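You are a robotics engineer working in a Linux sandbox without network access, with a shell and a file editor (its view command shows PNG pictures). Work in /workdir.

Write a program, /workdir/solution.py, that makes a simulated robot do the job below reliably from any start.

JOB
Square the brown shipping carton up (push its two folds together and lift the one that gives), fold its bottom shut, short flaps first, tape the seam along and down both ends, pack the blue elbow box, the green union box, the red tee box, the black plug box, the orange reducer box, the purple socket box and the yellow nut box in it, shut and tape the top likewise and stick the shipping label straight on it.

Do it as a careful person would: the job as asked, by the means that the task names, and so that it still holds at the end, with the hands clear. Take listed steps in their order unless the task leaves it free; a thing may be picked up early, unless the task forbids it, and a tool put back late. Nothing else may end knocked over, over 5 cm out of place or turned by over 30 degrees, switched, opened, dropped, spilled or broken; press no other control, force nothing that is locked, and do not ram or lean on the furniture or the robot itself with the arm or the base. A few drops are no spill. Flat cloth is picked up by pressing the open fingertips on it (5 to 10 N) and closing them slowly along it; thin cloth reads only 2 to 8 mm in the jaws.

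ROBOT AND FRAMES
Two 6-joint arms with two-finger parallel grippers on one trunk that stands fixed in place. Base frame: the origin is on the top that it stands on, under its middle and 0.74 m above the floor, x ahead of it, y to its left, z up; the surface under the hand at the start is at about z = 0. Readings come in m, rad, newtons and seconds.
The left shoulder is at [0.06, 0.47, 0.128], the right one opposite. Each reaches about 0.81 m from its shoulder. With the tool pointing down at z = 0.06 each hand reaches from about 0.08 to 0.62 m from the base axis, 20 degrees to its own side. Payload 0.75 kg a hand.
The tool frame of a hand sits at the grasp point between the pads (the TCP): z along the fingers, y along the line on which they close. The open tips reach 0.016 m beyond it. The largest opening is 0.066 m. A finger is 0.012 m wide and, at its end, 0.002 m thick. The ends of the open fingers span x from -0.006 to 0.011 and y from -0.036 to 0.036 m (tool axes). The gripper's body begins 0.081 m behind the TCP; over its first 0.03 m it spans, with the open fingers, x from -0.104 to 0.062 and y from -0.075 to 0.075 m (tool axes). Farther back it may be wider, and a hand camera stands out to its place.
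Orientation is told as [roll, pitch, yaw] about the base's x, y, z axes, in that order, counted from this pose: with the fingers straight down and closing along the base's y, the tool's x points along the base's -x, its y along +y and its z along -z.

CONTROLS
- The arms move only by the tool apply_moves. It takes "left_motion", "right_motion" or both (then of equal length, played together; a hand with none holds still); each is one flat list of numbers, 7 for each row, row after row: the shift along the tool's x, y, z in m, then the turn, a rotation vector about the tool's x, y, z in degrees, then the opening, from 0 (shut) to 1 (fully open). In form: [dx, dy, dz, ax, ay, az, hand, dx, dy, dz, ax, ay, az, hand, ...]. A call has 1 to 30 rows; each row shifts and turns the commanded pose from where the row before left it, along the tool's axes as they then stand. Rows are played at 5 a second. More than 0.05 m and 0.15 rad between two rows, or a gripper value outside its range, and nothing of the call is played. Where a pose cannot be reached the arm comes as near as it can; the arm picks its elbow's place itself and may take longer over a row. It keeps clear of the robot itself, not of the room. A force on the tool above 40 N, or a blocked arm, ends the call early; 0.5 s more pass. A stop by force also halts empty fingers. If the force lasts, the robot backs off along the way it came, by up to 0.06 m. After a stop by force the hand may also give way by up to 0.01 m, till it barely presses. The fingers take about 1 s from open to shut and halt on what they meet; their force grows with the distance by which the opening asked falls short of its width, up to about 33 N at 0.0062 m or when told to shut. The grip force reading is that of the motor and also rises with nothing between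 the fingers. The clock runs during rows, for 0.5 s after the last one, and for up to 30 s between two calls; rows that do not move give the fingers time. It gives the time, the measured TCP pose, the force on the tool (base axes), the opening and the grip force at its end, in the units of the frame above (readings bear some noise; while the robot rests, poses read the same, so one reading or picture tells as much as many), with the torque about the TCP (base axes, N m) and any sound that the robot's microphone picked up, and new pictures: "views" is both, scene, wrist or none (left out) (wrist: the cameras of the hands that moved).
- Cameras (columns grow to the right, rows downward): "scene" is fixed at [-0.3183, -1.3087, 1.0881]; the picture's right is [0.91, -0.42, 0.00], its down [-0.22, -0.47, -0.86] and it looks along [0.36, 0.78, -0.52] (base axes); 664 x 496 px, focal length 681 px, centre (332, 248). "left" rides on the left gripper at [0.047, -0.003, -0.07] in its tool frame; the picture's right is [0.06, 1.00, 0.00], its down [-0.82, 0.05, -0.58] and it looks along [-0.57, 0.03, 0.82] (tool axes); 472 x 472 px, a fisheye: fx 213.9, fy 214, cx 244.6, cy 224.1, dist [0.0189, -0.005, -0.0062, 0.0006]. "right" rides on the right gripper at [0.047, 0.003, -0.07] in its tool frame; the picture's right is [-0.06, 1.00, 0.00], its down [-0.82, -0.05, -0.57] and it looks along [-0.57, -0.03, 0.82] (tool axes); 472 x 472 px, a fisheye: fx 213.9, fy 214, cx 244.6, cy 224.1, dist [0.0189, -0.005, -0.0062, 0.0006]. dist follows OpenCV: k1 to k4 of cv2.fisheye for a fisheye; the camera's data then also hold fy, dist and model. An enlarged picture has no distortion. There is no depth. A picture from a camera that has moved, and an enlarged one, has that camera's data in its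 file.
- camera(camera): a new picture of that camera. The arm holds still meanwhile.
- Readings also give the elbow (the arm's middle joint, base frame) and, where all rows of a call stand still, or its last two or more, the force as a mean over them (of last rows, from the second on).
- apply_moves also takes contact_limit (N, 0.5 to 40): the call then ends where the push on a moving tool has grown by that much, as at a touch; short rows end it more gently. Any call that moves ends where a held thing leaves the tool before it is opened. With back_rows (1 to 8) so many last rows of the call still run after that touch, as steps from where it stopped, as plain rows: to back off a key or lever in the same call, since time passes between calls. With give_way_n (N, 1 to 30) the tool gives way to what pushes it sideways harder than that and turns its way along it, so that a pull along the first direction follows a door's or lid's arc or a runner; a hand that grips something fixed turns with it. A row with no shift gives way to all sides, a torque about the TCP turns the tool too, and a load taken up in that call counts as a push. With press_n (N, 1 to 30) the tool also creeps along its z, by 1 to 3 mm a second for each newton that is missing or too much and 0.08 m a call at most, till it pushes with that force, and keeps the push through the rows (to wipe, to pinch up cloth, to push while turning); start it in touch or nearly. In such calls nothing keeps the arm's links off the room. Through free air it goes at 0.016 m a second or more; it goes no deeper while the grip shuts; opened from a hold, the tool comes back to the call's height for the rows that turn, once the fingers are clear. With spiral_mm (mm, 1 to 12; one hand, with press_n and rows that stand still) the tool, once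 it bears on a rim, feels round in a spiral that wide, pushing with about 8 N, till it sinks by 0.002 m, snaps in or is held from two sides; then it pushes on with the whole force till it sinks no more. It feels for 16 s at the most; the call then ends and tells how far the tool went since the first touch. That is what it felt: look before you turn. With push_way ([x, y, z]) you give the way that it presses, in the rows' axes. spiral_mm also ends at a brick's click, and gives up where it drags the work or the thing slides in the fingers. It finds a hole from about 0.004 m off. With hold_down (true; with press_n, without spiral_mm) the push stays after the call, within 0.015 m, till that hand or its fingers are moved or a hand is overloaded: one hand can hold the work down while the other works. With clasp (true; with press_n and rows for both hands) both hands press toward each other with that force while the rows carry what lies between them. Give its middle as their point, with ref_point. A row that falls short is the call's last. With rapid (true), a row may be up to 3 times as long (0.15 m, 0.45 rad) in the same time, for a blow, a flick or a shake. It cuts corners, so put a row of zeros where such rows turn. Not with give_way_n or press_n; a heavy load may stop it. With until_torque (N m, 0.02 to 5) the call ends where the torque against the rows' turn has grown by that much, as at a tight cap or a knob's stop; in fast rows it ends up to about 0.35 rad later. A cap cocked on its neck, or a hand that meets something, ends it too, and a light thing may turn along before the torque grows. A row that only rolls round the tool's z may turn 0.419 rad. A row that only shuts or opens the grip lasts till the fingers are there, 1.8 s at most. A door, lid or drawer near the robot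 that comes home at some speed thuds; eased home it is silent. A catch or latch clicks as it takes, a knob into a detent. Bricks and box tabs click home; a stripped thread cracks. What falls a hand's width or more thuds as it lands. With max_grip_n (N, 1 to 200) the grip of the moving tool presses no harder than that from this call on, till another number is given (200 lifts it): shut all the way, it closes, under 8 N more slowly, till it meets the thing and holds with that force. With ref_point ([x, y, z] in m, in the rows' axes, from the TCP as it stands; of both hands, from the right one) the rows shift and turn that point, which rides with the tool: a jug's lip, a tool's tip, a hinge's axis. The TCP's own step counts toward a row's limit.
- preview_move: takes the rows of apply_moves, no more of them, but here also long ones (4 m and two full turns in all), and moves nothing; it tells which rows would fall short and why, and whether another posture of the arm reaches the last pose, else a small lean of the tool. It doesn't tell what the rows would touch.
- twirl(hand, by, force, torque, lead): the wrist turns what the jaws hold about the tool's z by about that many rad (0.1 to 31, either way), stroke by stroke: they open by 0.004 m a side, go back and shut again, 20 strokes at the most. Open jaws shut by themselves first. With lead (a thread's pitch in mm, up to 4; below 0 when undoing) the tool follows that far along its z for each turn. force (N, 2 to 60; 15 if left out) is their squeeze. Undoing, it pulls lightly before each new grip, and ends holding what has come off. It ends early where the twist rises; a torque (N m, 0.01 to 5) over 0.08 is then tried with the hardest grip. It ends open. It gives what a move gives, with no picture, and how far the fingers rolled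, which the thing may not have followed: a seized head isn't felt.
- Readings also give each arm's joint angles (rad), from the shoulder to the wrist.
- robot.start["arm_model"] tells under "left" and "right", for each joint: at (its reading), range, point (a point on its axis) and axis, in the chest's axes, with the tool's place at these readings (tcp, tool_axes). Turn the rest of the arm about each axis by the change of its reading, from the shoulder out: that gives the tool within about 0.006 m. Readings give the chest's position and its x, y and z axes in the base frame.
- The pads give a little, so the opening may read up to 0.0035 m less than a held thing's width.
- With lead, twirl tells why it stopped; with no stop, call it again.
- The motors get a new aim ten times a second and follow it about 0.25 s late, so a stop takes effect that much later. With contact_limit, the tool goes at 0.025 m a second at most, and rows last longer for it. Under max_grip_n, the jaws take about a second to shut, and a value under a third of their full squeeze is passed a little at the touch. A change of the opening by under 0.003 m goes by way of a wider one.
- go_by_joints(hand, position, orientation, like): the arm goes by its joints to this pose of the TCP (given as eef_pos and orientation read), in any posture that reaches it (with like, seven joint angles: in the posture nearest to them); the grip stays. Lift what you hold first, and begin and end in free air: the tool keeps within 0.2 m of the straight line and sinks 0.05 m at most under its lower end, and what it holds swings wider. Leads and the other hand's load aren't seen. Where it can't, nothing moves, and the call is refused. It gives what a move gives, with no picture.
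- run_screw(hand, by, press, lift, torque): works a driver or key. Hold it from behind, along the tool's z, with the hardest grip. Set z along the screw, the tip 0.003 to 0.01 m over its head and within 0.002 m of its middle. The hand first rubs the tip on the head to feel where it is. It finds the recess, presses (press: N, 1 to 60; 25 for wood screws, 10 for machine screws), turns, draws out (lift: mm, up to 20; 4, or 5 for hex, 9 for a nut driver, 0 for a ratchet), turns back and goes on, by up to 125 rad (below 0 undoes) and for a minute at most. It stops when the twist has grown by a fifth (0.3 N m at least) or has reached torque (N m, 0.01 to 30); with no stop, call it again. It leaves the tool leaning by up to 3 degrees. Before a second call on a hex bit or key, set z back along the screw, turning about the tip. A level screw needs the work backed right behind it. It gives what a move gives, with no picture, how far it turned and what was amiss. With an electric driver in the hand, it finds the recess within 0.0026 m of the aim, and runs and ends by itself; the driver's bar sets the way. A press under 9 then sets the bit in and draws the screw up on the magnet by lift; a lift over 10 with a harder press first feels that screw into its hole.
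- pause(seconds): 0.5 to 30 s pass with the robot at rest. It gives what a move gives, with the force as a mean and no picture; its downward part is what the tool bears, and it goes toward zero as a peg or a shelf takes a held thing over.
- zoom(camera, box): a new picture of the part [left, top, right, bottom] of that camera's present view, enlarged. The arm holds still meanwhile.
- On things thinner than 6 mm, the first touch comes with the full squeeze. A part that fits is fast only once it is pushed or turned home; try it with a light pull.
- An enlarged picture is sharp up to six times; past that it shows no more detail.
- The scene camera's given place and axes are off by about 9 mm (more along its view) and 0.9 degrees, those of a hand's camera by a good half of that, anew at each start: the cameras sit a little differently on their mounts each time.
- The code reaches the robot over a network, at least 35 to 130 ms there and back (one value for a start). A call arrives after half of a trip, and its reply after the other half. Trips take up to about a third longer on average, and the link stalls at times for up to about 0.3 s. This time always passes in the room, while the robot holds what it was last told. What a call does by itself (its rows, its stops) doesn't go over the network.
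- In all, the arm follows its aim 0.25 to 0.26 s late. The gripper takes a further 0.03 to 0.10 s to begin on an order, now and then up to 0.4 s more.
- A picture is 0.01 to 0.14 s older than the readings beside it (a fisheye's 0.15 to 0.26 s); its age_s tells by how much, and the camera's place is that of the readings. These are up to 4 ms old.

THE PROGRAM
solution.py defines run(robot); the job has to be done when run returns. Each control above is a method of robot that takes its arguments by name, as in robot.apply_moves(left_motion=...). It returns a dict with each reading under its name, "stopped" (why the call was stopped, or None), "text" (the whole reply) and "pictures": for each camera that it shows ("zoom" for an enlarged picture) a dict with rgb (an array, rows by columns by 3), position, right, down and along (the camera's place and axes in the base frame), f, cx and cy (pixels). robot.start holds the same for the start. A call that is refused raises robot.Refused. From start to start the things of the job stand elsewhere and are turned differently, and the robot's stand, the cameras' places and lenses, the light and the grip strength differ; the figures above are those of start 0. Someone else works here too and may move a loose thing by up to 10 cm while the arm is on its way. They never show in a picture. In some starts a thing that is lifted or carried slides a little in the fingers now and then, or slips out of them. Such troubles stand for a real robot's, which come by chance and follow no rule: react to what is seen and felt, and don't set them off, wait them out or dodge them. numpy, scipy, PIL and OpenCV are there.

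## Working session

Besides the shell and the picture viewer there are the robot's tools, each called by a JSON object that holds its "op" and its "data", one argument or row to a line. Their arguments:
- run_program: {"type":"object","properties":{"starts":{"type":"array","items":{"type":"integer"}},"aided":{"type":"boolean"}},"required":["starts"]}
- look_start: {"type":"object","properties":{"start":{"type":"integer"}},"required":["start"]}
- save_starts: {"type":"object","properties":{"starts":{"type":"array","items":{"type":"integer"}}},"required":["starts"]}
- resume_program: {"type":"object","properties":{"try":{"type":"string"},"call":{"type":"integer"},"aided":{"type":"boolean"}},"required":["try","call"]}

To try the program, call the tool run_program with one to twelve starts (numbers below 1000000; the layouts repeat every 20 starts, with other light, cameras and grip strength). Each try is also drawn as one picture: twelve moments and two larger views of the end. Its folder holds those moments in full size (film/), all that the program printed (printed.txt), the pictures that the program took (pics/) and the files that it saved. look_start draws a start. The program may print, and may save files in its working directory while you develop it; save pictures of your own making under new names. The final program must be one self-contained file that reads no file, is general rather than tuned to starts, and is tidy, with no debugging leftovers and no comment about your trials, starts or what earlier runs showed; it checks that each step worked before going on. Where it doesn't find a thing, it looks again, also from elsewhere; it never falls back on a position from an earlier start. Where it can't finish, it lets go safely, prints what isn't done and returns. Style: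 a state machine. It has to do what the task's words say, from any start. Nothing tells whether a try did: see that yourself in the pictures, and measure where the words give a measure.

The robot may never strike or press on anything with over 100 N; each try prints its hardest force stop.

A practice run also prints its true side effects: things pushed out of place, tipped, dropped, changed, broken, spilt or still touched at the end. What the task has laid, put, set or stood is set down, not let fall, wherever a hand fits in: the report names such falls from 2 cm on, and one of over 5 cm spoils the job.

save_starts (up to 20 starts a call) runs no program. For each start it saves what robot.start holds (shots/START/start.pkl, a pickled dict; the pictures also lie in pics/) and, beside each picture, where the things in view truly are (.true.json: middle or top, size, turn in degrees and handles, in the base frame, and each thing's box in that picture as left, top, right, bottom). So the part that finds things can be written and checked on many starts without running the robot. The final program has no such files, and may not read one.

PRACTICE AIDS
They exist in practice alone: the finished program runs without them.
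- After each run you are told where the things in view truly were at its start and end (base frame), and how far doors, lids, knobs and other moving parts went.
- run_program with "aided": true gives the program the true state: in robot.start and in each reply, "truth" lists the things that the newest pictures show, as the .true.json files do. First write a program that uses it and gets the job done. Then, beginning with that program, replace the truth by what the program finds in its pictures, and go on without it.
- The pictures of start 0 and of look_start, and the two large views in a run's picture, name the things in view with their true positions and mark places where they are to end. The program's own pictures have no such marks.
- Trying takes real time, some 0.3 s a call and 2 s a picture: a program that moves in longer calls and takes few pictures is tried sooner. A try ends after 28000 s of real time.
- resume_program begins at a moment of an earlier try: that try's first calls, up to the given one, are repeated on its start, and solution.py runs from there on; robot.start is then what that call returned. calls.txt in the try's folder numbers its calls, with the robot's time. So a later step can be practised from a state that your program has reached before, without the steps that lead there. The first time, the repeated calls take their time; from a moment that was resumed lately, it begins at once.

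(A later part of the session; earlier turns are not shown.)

```bash
cd /workdir; ls; ls dev; wc -l dev/*.py
```

```text
dev
pics
runs
shots
solution.py
start0
tmp
a1.py
a2.py
a3.py
base.py
cartlib.py
coll.py
e1.py
e10.py
e11.py
e12.py
e13.py
e14.py
e15.py
e16.py
e17.py
e18.py
e19.py
e2.py
e20.py
e21.py
e3.py
e4.py
e5.py
e6.py
e7.py
e8.py
e9.py
gunlib.py
l.sh
mock.py
mont.py
top.py
v.sh
   19 dev/a1.py
   59 dev/a2.py
   29 dev/a3.py
  173 dev/base.py
  155 dev/cartlib.py
    9 dev/coll.py
   29 dev/e1.py
   19 dev/e10.py
   27 dev/e11.py
   26 dev/e12.py
   25 dev/e13.py
   14 dev/e14.py
    7 dev/e15.py
    3 dev/e16.py
   13 dev/e17.py
   14 dev/e18.py
   20 dev/e19.py
   28 dev/e2.py
   16 dev/e20.py
    5 dev/e21.py
   29 dev/e3.py
   14 dev/e4.py
   16 dev/e5.py
   20 dev/e6.py
   13 dev/e7.py
   16 dev/e8.py
   12 dev/e9.py
   80 dev/gunlib.py
   22 dev/mock.py
   17 dev/mont.py
   25 dev/top.py
  954 total
```

```bash
cd /workdir; cat dev/base.py dev/cartlib.py
```

```text
import numpy as np, cv2, pickle, json
from scipy.spatial.transform import Rotation as Rot
np.set_printoptions(precision=4,suppress=True,linewidth=200)
R0=np.diag([-1.,1.,-1.])
def rpy2R(o): return Rot.from_euler('xyz',o).as_matrix()@R0
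def R2rpy(R): return Rot.from_matrix(R@R0.T).as_euler('xyz')
def rv(v): return Rot.from_rotvec(np.asarray(v,float)).as_matrix()
def rlog(R): return Rot.from_matrix(R).as_rotvec()
def unit(v): v=np.asarray(v,float); return v/np.linalg.norm(v)
def frame(z,y):
    z=unit(z); y=np.asarray(y,float); y=unit(y-z*(y@z)); return np.column_stack([np.cross(y,z),y,z])
def Rz(a): return rv([0,0,a])
def Ry(a): return rv([0,a,0])
def Rx(a): return rv([a,0,0])
D=np.pi/180
class Bot:
    def __init__(s,robot):
        s.r=robot; s.last=robot.start
        s.cmd={h:[*s.pose(h),min(1,robot.start[h+'_width']/0.066)] for h in('left','right')}
    def pose(s,h): return np.array(s.last[h+'_eef_pos']),rpy2R(s.last[h+'_orientation'])
    def rows(s,h,way):
        p,R,g=s.cmd[h]; out=[]
        for q,Q,gg in way:
            out.append([*(R.T@(q-p)),*np.degrees(rlog(R.T@Q)),gg]); p,R=q,Q
        return out
    def line(s,a,b,n):
        w=rlog(a[1].T@b[1])
        return [(a[0]+(b[0]-a[0])*k/n,a[1]@rv(w*k/n),b[2]) for k in range(1,n+1)]
    def play(s,ways,**kw):
        n=len(next(iter(ways.values())))
        for i in range(0,n,30):
            a={h+'_motion':[float(x) for r in s.rows(h,w[i:i+30]) for x in r] for h,w in ways.items()}
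            s.last=s.r.apply_moves(views='none',**a,**kw)
            for h,w in ways.items(): s.cmd[h]=list(w[i:i+30][-1])
            if s.last['stopped']:
                print('STOP',s.last['stopped']); 
                for h in ways: s.cmd[h][:2]=s.pose(h)
                break
        return s.last
    def go(s,step=0.03,turn=0.12,kw={},**t):
        T={}
        for h,v in t.items():
            c=s.cmd[h]; v=list(v)+[None]*(3-len(v))
            T[h]=[c[0] if v[0] is None else np.asarray(v[0],float),c[1] if v[1] is None else v[1],c[2] if v[2] is None else v[2]]
        n=max(max(int(np.ceil(np.linalg.norm(T[h][0]-s.cmd[h][0])/step)),int(np.ceil(np.linalg.norm(rlog(s.cmd[h][1].T@T[h][1]))/turn)),1) for h in T)
        return s.play({h:s.line(s.cmd[h],T[h],n) for h in T},**kw)
    def show(s,h,tag=''):
        p,R=s.pose(h); c=s.cmd[h]
        print(tag,h,'t',s.last['time_s'],'p',p,'err mm',((p-c[0])*1000).round(1),'rot',np.degrees(rlog(R@c[1].T)).round(1),'F',s.last[h+'_contact_force'],'w',s.last[h+'_width'],'gf',s.last[h+'_grasp_force'],'q',s.last[h+'_joint angles'])
    def truth(s,rep=None):
        rep=rep or s.last
        t=rep.get('truth') or []
        if isinstance(t,dict): t=t.get('things',t)
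        return {x['name']:x for x in t}
def project(c,P):
    P=np.atleast_2d(P)-c['position']; x=P@c['right']; y=P@c['down']; z=P@c['along']
    if c.get('model')=='fisheye':
        r=np.hypot(x,y)+1e-12; t=np.arctan2(r,z); k=c['dist']; td=t*(1+k[0]*t**2+k[1]*t**4+k[2]*t**6+k[3]*t**8)
        return np.column_stack([c['cx']+c['f']*td*x/r,c['cy']+c['fy']*td*y/r])
    return np.column_stack([c['cx']+c['f']*x/z,c['cy']+c['f']*y/z])
def zoom_at(b,camname,cam,P,half):
    u=project(cam,P)[0]; H,W=cam['rgb'].shape[:2]
    d=np.linalg.norm(np.asarray(P)-cam['position']); r=cam['f']*half/d; rw=r*W/H
    box=[max(0,u[0]-rw),max(0,u[1]-r),min(W,u[0]+rw),min(H,u[1]+r)]
    return b.r.zoom(camera=camname,box=[int(round(x)) for x in box])['pictures']['zoom']
UP,FORE,HAND=np.hypot(0.0596,0.3),0.3,0.1997
BEND=np.arctan2(0.0596,0.3)
SIDE={'left':1,'right':-1}
LO=np.array([-3.054,-1.815,0.035,-3.054,-1.832,-3.054]); HI=np.array([3.054,1.2217,3.106,3.054,2.199,3.054])
def shoulder(h): return np.array([0.06,0.47*SIDE[h],0.128])
def q_read(h,q7):
    q=np.array(q7,float)[[0,1,3,4,5,6]]
    if h=='left': q[[0,3,5]]*=-1
    return q
def q_write(h,q):
    q=np.array(q,float)
    if h=='left': q[[0,3,5]]*=-1
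    return [q[0],q[1],0.0,q[2],q[3],q[4],q[5]]
def fk(h,q,full=False):
    S=shoulder(h); R1=Rz(q[0]); R2=R1@Ry(q[1]); E=S+R2@np.array([0.0596,0,0.3]); R3=R2@Ry(q[2]); W=E+R3[:,2]*FORE
    R4=R3@Rz(q[3]); R5=R4@Ry(q[4]); R=R5@Rz(q[5]); p=W+R[:,2]*HAND
    if full: return p,R,[S,S,E,W,W,W],[R1[:,2],R2[:,1],R3[:,1],R4[:,2],R5[:,1],R[:,2]]
    return p,R
def ik(h,p,R,near=None):
    W=np.asarray(p)-R[:,2]*HAND-shoulder(h); r=np.hypot(W[0],W[1]); d=np.hypot(r,W[2])
    if d>UP+FORE-0.002 or d<0.05: return None
    q0=np.arctan2(W[1],W[0]); e=np.arccos((d*d-UP*UP-FORE*FORE)/(2*UP*FORE))
    q1=np.arctan2(r,W[2])-np.arctan2(FORE*np.sin(e),UP+FORE*np.cos(e))-BEND; q2=e+BEND
    M=(Rz(q0)@Ry(q1+q2)).T@R
    a=np.arctan2(M[1,2],M[0,2]); b=np.arccos(np.clip(M[2,2],-1,1)); c=np.arctan2(M[2,1],-M[2,0])
    wrap=lambda x:(x+np.pi)%(2*np.pi)-np.pi
    S=[np.array([q0,q1,q2,a,b,c]),np.array([q0,q1,q2,wrap(a+np.pi),-b,wrap(c+np.pi)])]
    if near is None: return S[0]
    return min(S,key=lambda q:np.abs(q-near).sum())
def margin(q): return -1 if q is None else min((q-LO).min(),(HI-q).min(),0.04+3*(0.12+(0.32*np.sin(q[1])-0.02)*max(0,-np.sin(q[0]))))
def _check(s,ways):
    for h,w in ways.items():
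        q=q_read(h,s.last[h+'_joint angles'])
        for k,(p,R,g) in enumerate(w):
            n=ik(h,p,R,q)
            if margin(n)<0.01 or np.abs(n-q).max()>1.2: print('IK PROBLEM',h,k,p,n,q); raise RuntimeError('ik')
            q=n
_play=Bot.play
def _p(s,ways,**kw): _check(s,ways); return _play(s,ways,**kw)
Bot.play=_p
def _jump(s,h,p,R,like=None):
    q=ik(h,p,R,like); assert margin(q)>0,(h,p,q)
    s.last=s.r.go_by_joints(hand=h,position=[float(x) for x in p],orientation=[float(x) for x in R2rpy(R)],like=[float(x) for x in q_write(h,q)])
    s.cmd[h][:2]=np.array(p,float),R
    if s.last['stopped']: print('STOP',s.last['stopped'])
Bot.jump=_jump
def _state(s,tag='',cam='scene',short=True):
    r=s.r.camera(camera=cam); T=s.truth(r)
    c=T.get('brown shipping carton')
    print(tag,'t=%.1f'%s.last['time_s'],c and (c['centre'],c['yaw'],c['tilt']),T.get('brown shipping carton inside',{}).get('top'),{n[22:].replace(' flap','').replace('bottom','B').replace('top','T').replace('wall','W'):t['now'] for n,t in T.items() if 'now' in t})
    return T
Bot.state=_state
Z=np.array([0,0,1.])
LOAD={'left':0,'right':0}
def torques(h,q):
    p,R,pts,ax=fk(h,q,True); S,E,W=pts[0],pts[2],pts[3]
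    ms=[(0.8,(S+E)/2,1),(0.7,(E+W)/2,2),(0.9,W+R@np.array([-0.01,0,0.08]),5),(LOAD[h],p+R@np.array([0.07,0,-0.03]),5)]
    return np.array([sum(np.cross(c-pts[j],[0,0,-9.81*m])@ax[j] for m,c,l in ms if l>=j) for j in range(6)])
def lag(h,q,way):
    t=torques(h,q)
    pos=np.array([-4,-4.3+t[1],-6.5+0.83*t[2],-5,-5.5+6*t[4],-4.5]); neg=np.array([4,11.1+4.7*t[1],1.2+3.8*t[2],5,5.8+6*t[4],4.2])
    return (pos*(1+way)+neg*(1-way))/2000
class Bot2(Bot):
    def __init__(s,robot):
        Bot.__init__(s,robot); s.des={h:list(s.cmd[h]) for h in SIDE}
        s.q={h:ik(h,*s.pose(h),q_read(h,s.last[h+'_joint angles'])) for h in SIDE}; s.way={h:np.zeros(6) for h in SIDE}
        s.log=open('log.txt','w'); s.sc=robot.start['pictures'].get('scene')
    def say(s,*a): print(*a,file=s.log,flush=True)
    def mv(s,step=0.025,turn=0.1,kw={},**t):
        N=max(len(w) for w in t.values()); out={h:[] for h in t}
        for i in range(N):
            T={}
            for h,w in t.items():
                c=s.des[h]; v=list(w[i]) if i<len(w) else []; v+=[None]*(3-len(v))
                T[h]=[c[0] if v[0] is None else np.asarray(v[0],float),c[1] if v[1] is None else v[1],c[2] if v[2] is None else v[2]]
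            n=max(max(int(np.ceil(np.linalg.norm(T[h][0]-s.des[h][0])/step-1e-6)),int(np.ceil(np.linalg.norm(rlog(s.des[h][1].T@T[h][1]))/turn-1e-6)),1) for h in T)
            for h in T:
                for p,R,g in s.line(s.des[h],T[h],n):
                    q=ik(h,p,R,s.q[h])
                    if margin(q)<0.04: raise RuntimeError(f'ik {h} {p} {q}')
                    s.way[h]=np.clip(s.way[h]+(q-s.q[h])/0.002,-1,1); s.q[h]=q
                    out[h].append((*fk(h,q-lag(h,q,s.way[h])),g))
                s.des[h]=T[h]
        r=s.play(out,**kw)
        if r['stopped']: s.resync()
        return r
    def hop(s,h,p,R,like=None):
        q=ik(h,p,R,like); assert margin(q)>0.04,(h,p,q)
        s.way[h]=np.clip((q-s.q[h])/0.002,-1,1); s.q[h]=q
        s.jump(h,*fk(h,q-lag(h,q,s.way[h])),q); s.des[h][:2]=np.array(p,float),R
        if s.last['stopped']: s.resync()
    def resync(s):
        for h in SIDE: s.cmd[h][:2]=s.pose(h); s.des[h][:2]=s.pose(h); s.q[h]=ik(h,*s.pose(h),s.q[h]); s.way[h][:]=0
    def err(s,h): return s.pose(h)[0]-s.des[h][0]
    def sh(s,tag=''):
        s.say(tag,' | '.join('%s e%s F%s w%.1f'%(h[0],(s.err(h)*1000).round(),np.round(s.last[h+'_contact_force']),s.last[h+'_width']*1000) for h in SIDE))
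    def st(s,tag='',cam='scene'):
        r=s.r.camera(camera=cam); T=s.truth(r); c=T.get('brown shipping carton')
        s.say(tag,'#%s'%s.r._n,c and (c['centre'],c['yaw'],c['tilt']),' '.join('%s=%d'%(n[22:].replace(' flap','').replace('bottom','B').replace('top','T').replace('wall','W').replace(' ',''),t['now']) for n,t in sorted(T.items()) if 'now' in t))
        s.T=T; return T
    def zm(s,P,half): return zoom_at(s,'scene',s.sc,P,half)
def tipR(lean_dir,lean,ydir):
    return frame(-Z*np.cos(lean)+unit(lean_dir)*np.sin(lean),ydir)
def tip(P,R): return P-R[:,2]*0.016
def _brief(s,tag=''):
    T=s.truth(); c=T.get('brown shipping carton')
    s.say(tag,'t%.1f'%s.last['time_s'],' '.join('%s e%s F%s'%(h[0],(s.err(h)*1000).round().astype(int),np.round(s.last[h+'_contact_force']).astype(int)) for h in SIDE),c and (c['centre'],c['yaw'],c['tilt']),[t['now'] for n,t in sorted(T.items()) if n.endswith('wall')][-1:])
Bot2.br=_brief
import os,copy
from scipy.optimize import least_squares
PRE='brown shipping carton'
def corners(a):
    d=np.array([np.cos(a),0,np.sin(a)]); A=np.array([-0.11,0,0.002]); B=-A*[1,0,-1]
    return A,B,B+0.15*d,A+0.15*d
def cmodel(a):
    A,B,C,Dd=corners(a); v=np.array([0,1.,0]); M={}
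    for n,(p,q,h) in dict(front=(A,B,.0505),right=(B,C,.047),back=(C,Dd,.0505),left=(Dd,A,.047)).items():
        t=unit(q-p); out=np.array([t[2],0,-t[0]]); m=(p+q)/2+0.002*out
        M[f' {n} top flap','pivot']=m+h*v; M[f' {n} bottom flap','pivot']=m-h*v; M[f' {n} wall','centre']=m
    M['','centre']=np.zeros(3); M[' inside','top']=np.array([0,-0.044,0.077])
    M[' right wall','pivot']=B; M[' left wall','pivot']=Dd; M[' back wall','pivot']=C
    return M
class Carton:
    def __init__(s,b): s.b=b; s.R=None; s.a=2*D; s.flap={}
    def true(s,look=None):
        T=s.b.truth(s.b.r.camera(camera=look)) if look else s.b.truth()
        for n,t in T.items():
            if n.endswith('wall'): s.a=(180-t['now'] if 'back' in n else t['now'])*D
            if n.endswith('flap'): s.flap[n[22:-5]]=t['now']
        M=cmodel(s.a); L=[(m,np.array(T[PRE+n][k])) for (n,k),m in M.items() if PRE+n in T]
        if s.R is None: s.R=Rz(T[PRE]['yaw']*D); s.p=np.array(T[PRE]['centre'])
        if len(L)<2: return s
        X,Y=np.array([l[0] for l in L]),np.array([l[1] for l in L])
        def res(w):
            R=rv(w[:3])@s.R; e=[*((X@R.T+w[3:]-Y).ravel()/0.0007),*w[:3]]
            if PRE in T: c=T[PRE]; e+=[(np.degrees(np.arccos(np.clip(R[2,2],-1,1)))-c['tilt'])/0.5*(c['tilt']>3),np.hypot(R[0,0],R[1,0])*np.sin(np.arctan2(R[1,0],R[0,0])-c['yaw']*D)/0.006]
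            return e
        r=least_squares(res,np.r_[0,0,0,s.p]); s.R=rv(r.x[:3])@s.R; s.p=r.x[3:]; s.fit=(len(L),round(float(np.abs(r.fun).max()),1)); return s
    def w(s,P): return s.p+s.R@P
    def cs(s): return [s.w(c) for c in corners(s.a)]
    def mid(s): return np.mean(s.cs(),0)
    def log(s,tag='',look=None):
        s.true(look); b=s.b; T=b.truth()
        b.say(tag,'#%d'%b.r._n,'mid',(s.mid()*1000).round().astype(int),'u%.0f/%.0f'%(np.degrees(np.arctan2(s.R[1,0],s.R[0,0])),np.degrees(np.arcsin(s.R[2,0]))),'v',s.R[:,1].round(2),'a%.0f'%(s.a/D),' '.join('%s%s%d'%(n[22],n.split()[4][0].upper(),t['now']) for n,t in sorted(T.items()) if n.endswith('flap') and abs(t['now'])>1.5),'|',' '.join('%s%s F%s'%(h[0],(b.err(h)*1000).round().astype(int),np.round(b.last[h+'_contact_force']).astype(int)) for h in SIDE),b.last['stopped'] or '')
def save(b,c,name,**more):
    n=b.r._n+getattr(b,'base',0); more['n']=n-1; pickle.dump((b.cmd,b.des,b.q,b.way,b.sc,{k:v for k,v in c.__dict__.items() if k!='b'},more),open(name+'.pkl','wb')); b.say('SAVED',name,n-1)
def load(b,c,path):
    b.cmd,b.des,b.q,b.way,b.sc,d,more=pickle.load(open('/workdir/runs/'+path+'.pkl','rb')); c.__dict__.update(d); b.base=more.get('n',29); return more
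FLIP=np.diag([-1.,-1,1])
def best(h,poses):
    out=[]
    for F in (np.eye(3),FLIP):
        for w in (0,1):
            q=ik(h,poses[0][0],poses[0][1]@F)
            if q is None: continue
            if w: q=ik(h,poses[0][0],poses[0][1]@F,q+[0,0,0,np.pi*(1 if q[3]<0 else -1),-2*q[4],np.pi*(1 if q[5]<0 else -1)])
            q0=q; m=9
            for p,R in poses:
                n=ik(h,p,R@F,q)
                if n is None or np.abs(n-q).max()>1.5: m=-9; break
                q=n; m=min(m,margin(q),abs(q[4])+0.1)
            out.append((m,F,q0))
    return max(out,key=lambda t:t[0])
def aim(az,pitch): return np.array([np.cos(az*D)*np.cos(pitch*D),np.sin(az*D)*np.cos(pitch*D),-np.sin(pitch*D)])
def square(b,c):
    c.true('scene'); u=c.R[:,0]*[1,1,0]; A,B,C,_=[p*[1,1,0] for p in c.cs()]
    RL,RR=tipR(u,35*D,-u),tipR(-u,35*D,-u)
    b.mv(left=[(None,None,0)],right=[(None,None,0)])
    b.hop('left',tip(A-0.015*u+0.08*Z,RL),RL); b.hop('right',tip(C+0.025*u+0.08*Z,RR),RR)
    b.mv(left=[(tip(A-0.012*u+0.02*Z,RL),),(tip(A-0.012*u-0.002*Z,RL),)],right=[(tip(C+0.03*u+0.02*Z,RR),),(tip(C+0.03*u-0.005*Z,RR),)])
    z0=b.err('right')[2]-0.005
    for hz in (0.007,0.009,0.005):
        b.mv(right=[(tip(C+0.03*u+0.025*Z,RR),),(tip(C+0.03*u+(z0+hz)*Z,RR),)])
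        for d,z in ((-0.005,0),(-0.015,0.0),(-0.02,0.015),(-0.026,0.025),(-0.032,0.035),(-0.04,0.045)):
            b.mv(right=[(tip(C+d*u+(z0+hz+z)*Z,RR),)],step=0.005)
            if c.true().a>8*D: break
        if c.a>8*D: break
        b.mv(right=[(tip(C-0.01*u+(z0+hz)*Z,RR),),(tip(C+0.03*u+(z0+hz)*Z,RR),)],step=0.01)
    c.log('pop'); B=c.cs()[1]*[1,1,0]
    arc=lambda a,r=0.14:(tip(B+r*(np.cos(a*D)*u+np.sin(a*D)*Z),RR),)
    b.mv(right=[arc(a) for a in (30,45,60,75,80)],step=0.01); c.log('up')
    return u,B,RL,RR,arc
def standup(b,c,az=-61,to=(0.295,0.0,0)):
    u,v=c.R[:,0],c.R[:,1]; A,B,C,Dd=c.cs(); G=Dd+0.085*u-0.095*v+0.002*Z
    z=unit(unit(u+v)*np.cos(8*D)-Z*np.sin(8*D)); R=frame(z,Z); Rf=frame(unit(u+v),Z)
    m=(A+C)/2; E=m*[1,1,0]+0.127*v; g=G-E; d=az*D-np.arctan2(u[1],u[0])
    E1=np.array(to)-Rz(d)@v*m[2]
    path=[(G-0.07*z,R),(G,R)]
    for k in range(1,10):
        t=k/9; Q=Rz(d*t)@rv(-u*t*np.pi/2); Rk=R@rv(rlog(R.T@Rf)*min(1,t*3))
        path.append((E+(E1-E)*t+0.02*Z+Q@g,Q@Rk))
    m,F,q=best('left',path); b.say('margin',m,F[0,0],q); path=[(p,R@F) for p,R in path]
    b.mv(left=[(None,None,0.8)])
    b.hop('left',path[0][0]+0.09*Z,path[0][1],q); c.log('hop'); b.mv(left=path[:2]); c.log('in')
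    b.mv(left=[(None,None,0),(None,None,0)]); c.log('pinch %.4f'%b.last['left_width']); assert b.last['left_width']>0.001
    b.mv(left=path[2:]); c.log('hang','scene')
    p,R=path[-1]; b.mv(left=[(p-0.022*Z,)],step=0.01); c.log('down')
    b.mv(left=[(None,None,0.7),(None,None,0.7),(p-0.07*R[:,2]+0.03*Z,)]); c.log('stands','scene')
class End:
    def __init__(s,m,e1,h,zh,pitch=40,side=1):
        k=1 if h=='left' else -1; s.s=k*e1; s.w=side*np.cross(Z,s.s); s.O=m*[1,1,0]-0.112*s.s-0.077*s.w+zh*Z; s.F=np.eye(3); s.p=pitch*D; s.yaw=0
    def P(s,x): return s.O+x[0]*s.s+x[1]*s.w+x[2]*Z
    def pose(s,x,psi,g,which=1):
        z=s.s*np.cos(s.p)-Z*np.sin(s.p); n=s.s*np.sin(s.p)+Z*np.cos(s.p); y=-s.w*np.cos(psi*D)+n*np.sin(psi*D); z,y=Rz(s.yaw*D)@z,Rz(s.yaw*D)@y
        return (s.P(x)-0.016*z+which*y*(g/2+0.0015),frame(z,y)@s.F,g/0.066)
def arcpt(f,r,off): return r*np.sin(f*D)-off*np.cos(f*D),r*np.cos(f*D)+off*np.sin(f*D)
def hinge(c,n,end=-1):
    A,B,C,Dd=c.cs(); p,q,h=dict(front=(A,B,.0505),right=(B,C,.047),back=(C,Dd,.0505),left=(Dd,A,.047))[n]
    t=unit(q-p); m=(p+q)/2+end*h*c.R[:,1]; i=np.cross(Z,t); i=unit(i*np.sign(i@(c.mid()-m)))
    return m,i,t
def fpt(H,f,r,off=0.004): return H[0]+r*(np.sin(f*D)*H[1]+np.cos(f*D)*Z)+off*(-np.cos(f*D)*H[1]+np.sin(f*D)*Z)
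def yawto(b,c,name,az,to,h='left'):
    H=hinge(c,name); c0=c.mid()*[1,1,0]; d=(az*D-np.arctan2(c.R[1,0],c.R[0,0])+np.pi)%(2*np.pi)-np.pi
    P=fpt(H,c.flap.get(name+' bottom',0)*0,0.052,0); R=frame(-Z,H[1]); path=[]
    for t in np.linspace(0,1,8): Q=Rz(d*t); path.append((c0+(np.array(to)-c0)*t+Q@(P-c0),Q@R))
    m,F,q=best(h,path); path=[(p,R@F) for p,R in path]
    b.mv(**{h:[(None,None,0.6)]}); b.hop(h,P+0.07*Z,path[0][1],q)
    b.mv(**{h:[path[0],(None,None,0),(None,None,0)]+[(p+0.006*Z,R) for p,R in path]+[path[-1],(None,None,0.6),(None,None,0.6),(path[-1][0]+0.07*Z,)]}); c.log('yawed','scene')
def overfold(b,c,u,B,RL,top=49):
    T0=b.pose('left')[0]+0.016*RL[:,2]; r=(B-T0)@u
    def L(t): return (tip(T0+r*(1-np.cos(t*D))*u+r*np.sin(t*D)*Z,RL),)
    b.mv(left=[L(t) for t in np.linspace(5,top,10)],step=0.012); b.last=b.r.pause(seconds=25); c.log('over')
    b.mv(left=[L(t) for t in np.linspace(top,0,10)],step=0.012)
    b.mv(right=[(b.des['right'][0]+0.08*u,)],left=[(b.des['left'][0]-0.03*u+0.08*Z,),(b.des['left'][0]+0.03*u+0.23*Z,)],step=0.025); c.log('free','scene')
def pass1(b,c,zh=0.174,e=0.012):
    m=c.mid(); e1=unit(c.R[:,0]*[1,1,0]); E={h:End(m,e1,h,zh,45) for h in SIDE}; E['right'].yaw=-10; E['left'].yaw=-20; E['left'].p=50*D
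    def short(h,f,off=0.005,up=0): s,z=arcpt(f,0.058,off); return E[h].pose((s,0.077-e,z+up),0,0.0)
    b.mv(left=[(None,None,0)],right=[(None,None,0)])
    for h in SIDE:
        mg,E[h].F,q=best(h,[p[:2] for p in [short(h,0,0.025,0.025),short(h,0),short(h,90)]]); b.say(h,mg); b.hop(h,*short(h,0,0.025,0.025)[:2],q)
    b.mv(**{h:[short(h,0,0.025)] for h in SIDE})
    for fs in ((0,15,30),(45,60),(75,92)):
        b.mv(**{h:[short(h,f) for f in fs] for h in SIDE},step=0.01); c.log(fs[-1],'scene' if fs[-1]==92 else None)
    b.mv(**{h:[short(h,f) for f in (70,45)]+[short(h,10,0.01,0.02)] for h in SIDE},step=0.015); c.log('back')
def straddle(b,c,zh=0.174):
    m=c.mid(); e1=unit(c.R[:,0]*[1,1,0]); E={h:End(m,e1,h,zh,38,-1) for h in SIDE}; G=0.066; PS={'left':22,'right':52}; W={'left':0.046,'right':0.028}
    def short(h,f,off=0.004,dw=0): s,z=arcpt(f,0.055,off); return E[h].pose((s,W[h]+dw,z),PS[h],G)
    sB=0.055+0.069*np.sin(52*D)*np.sin(38*D)
    def long_(h,f,psi,g,r=0.044): w,z=arcpt(f,r,0.003); return E[h].pose((sB,w,z+0.0037),psi,g,-1)
    for h in SIDE:
        pre=E[h].pose((-0.01,W[h],0.062),PS[h],G)
        mg,E[h].F,q=best(h,[p[:2] for p in [pre,short(h,95)]]); b.say(h,mg,E[h].F[0,0])
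        b.mv(**{h:[(None,None,1)]}); b.hop(h,*E[h].pose((-0.01,W[h],0.062),PS[h],G)[:2],q)
    b.mv(**{h:[short(h,f) for f in (35,50,65,80,97)] for h in SIDE},step=0.01); c.log('down','scene')
    b.mv(**{h:[short(h,97,dw=0.026)] for h in SIDE},step=0.006); c.log('dw')
    b.mv(right=[short('right',97,dw=0.044)],step=0.006); c.log('R44')
    for f,psi,g in ((58,25,0.055),(75,5,0.05),(95,-10,0.05)):
        b.mv(right=[long_('right',f,psi,g)],step=0.01); c.log('R%d'%f)
    b.mv(left=[short('left',97,dw=0.005),E['left'].pose((0.005,0.046,0.075),22,G)],right=[long_('right',60,0,0.05),E['right'].pose((0.0,0.01,0.09),0,0.05,-1)],step=0.015); c.log('off','scene')
def longs(b,c,zh=0.1777):
    m=c.mid()*[1,1,0]; e1=unit(c.R[:,0]*[1,1,0]); e2=np.cross(Z,e1); W={'left':-e2,'right':e2}
    R={h:frame(unit(W[h]+0.6*e1*SIDE[h])*np.cos(42*D)-Z*np.sin(42*D),e1) for h in SIDE}
    at=lambda h,w,z:(tip(m+(w-0.077)*W[h]+(zh+z)*Z,R[h]),R[h],0)
    lf=lambda h,f,off=0.003:at(h,*arcpt(f,0.055,off))
    b.mv(left=[(None,None,0)],right=[(None,None,0)])
    for h in SIDE:
        mg,F,q=best(h,[at(h,-0.03,0.1)[:2],lf(h,90)[:2]]); R[h]=R[h]@F; b.say(mg); b.hop(h,*at(h,-0.03,0.1)[:2],q)
    b.mv(left=[at('left',-0.03,0.055),lf('left',0,0.006)],right=[at('right',-0.03,-0.015),at('right',-0.001,-0.015)],step=0.015); c.log('brace','scene')
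    for fs in ((15,30),(45,60),(75,90)):
        b.mv(left=[lf('left',f) for f in fs],step=0.008); c.log(fs[-1])
    b.mv(right=[at('right',-0.025,-0.015),at('right',-0.02,0.05)]+[lf('right',f) for f in (30,45,60,75,90)],step=0.012); c.log('both')
    b.mv(**{h:[lf(h,100)] for h in SIDE}); b.last=b.r.pause(seconds=15); c.log('press','scene')
    b.mv(**{h:[lf(h,70),lf(h,45),at(h,0.01,0.1)] for h in SIDE},step=0.015); c.log('off','scene')
```

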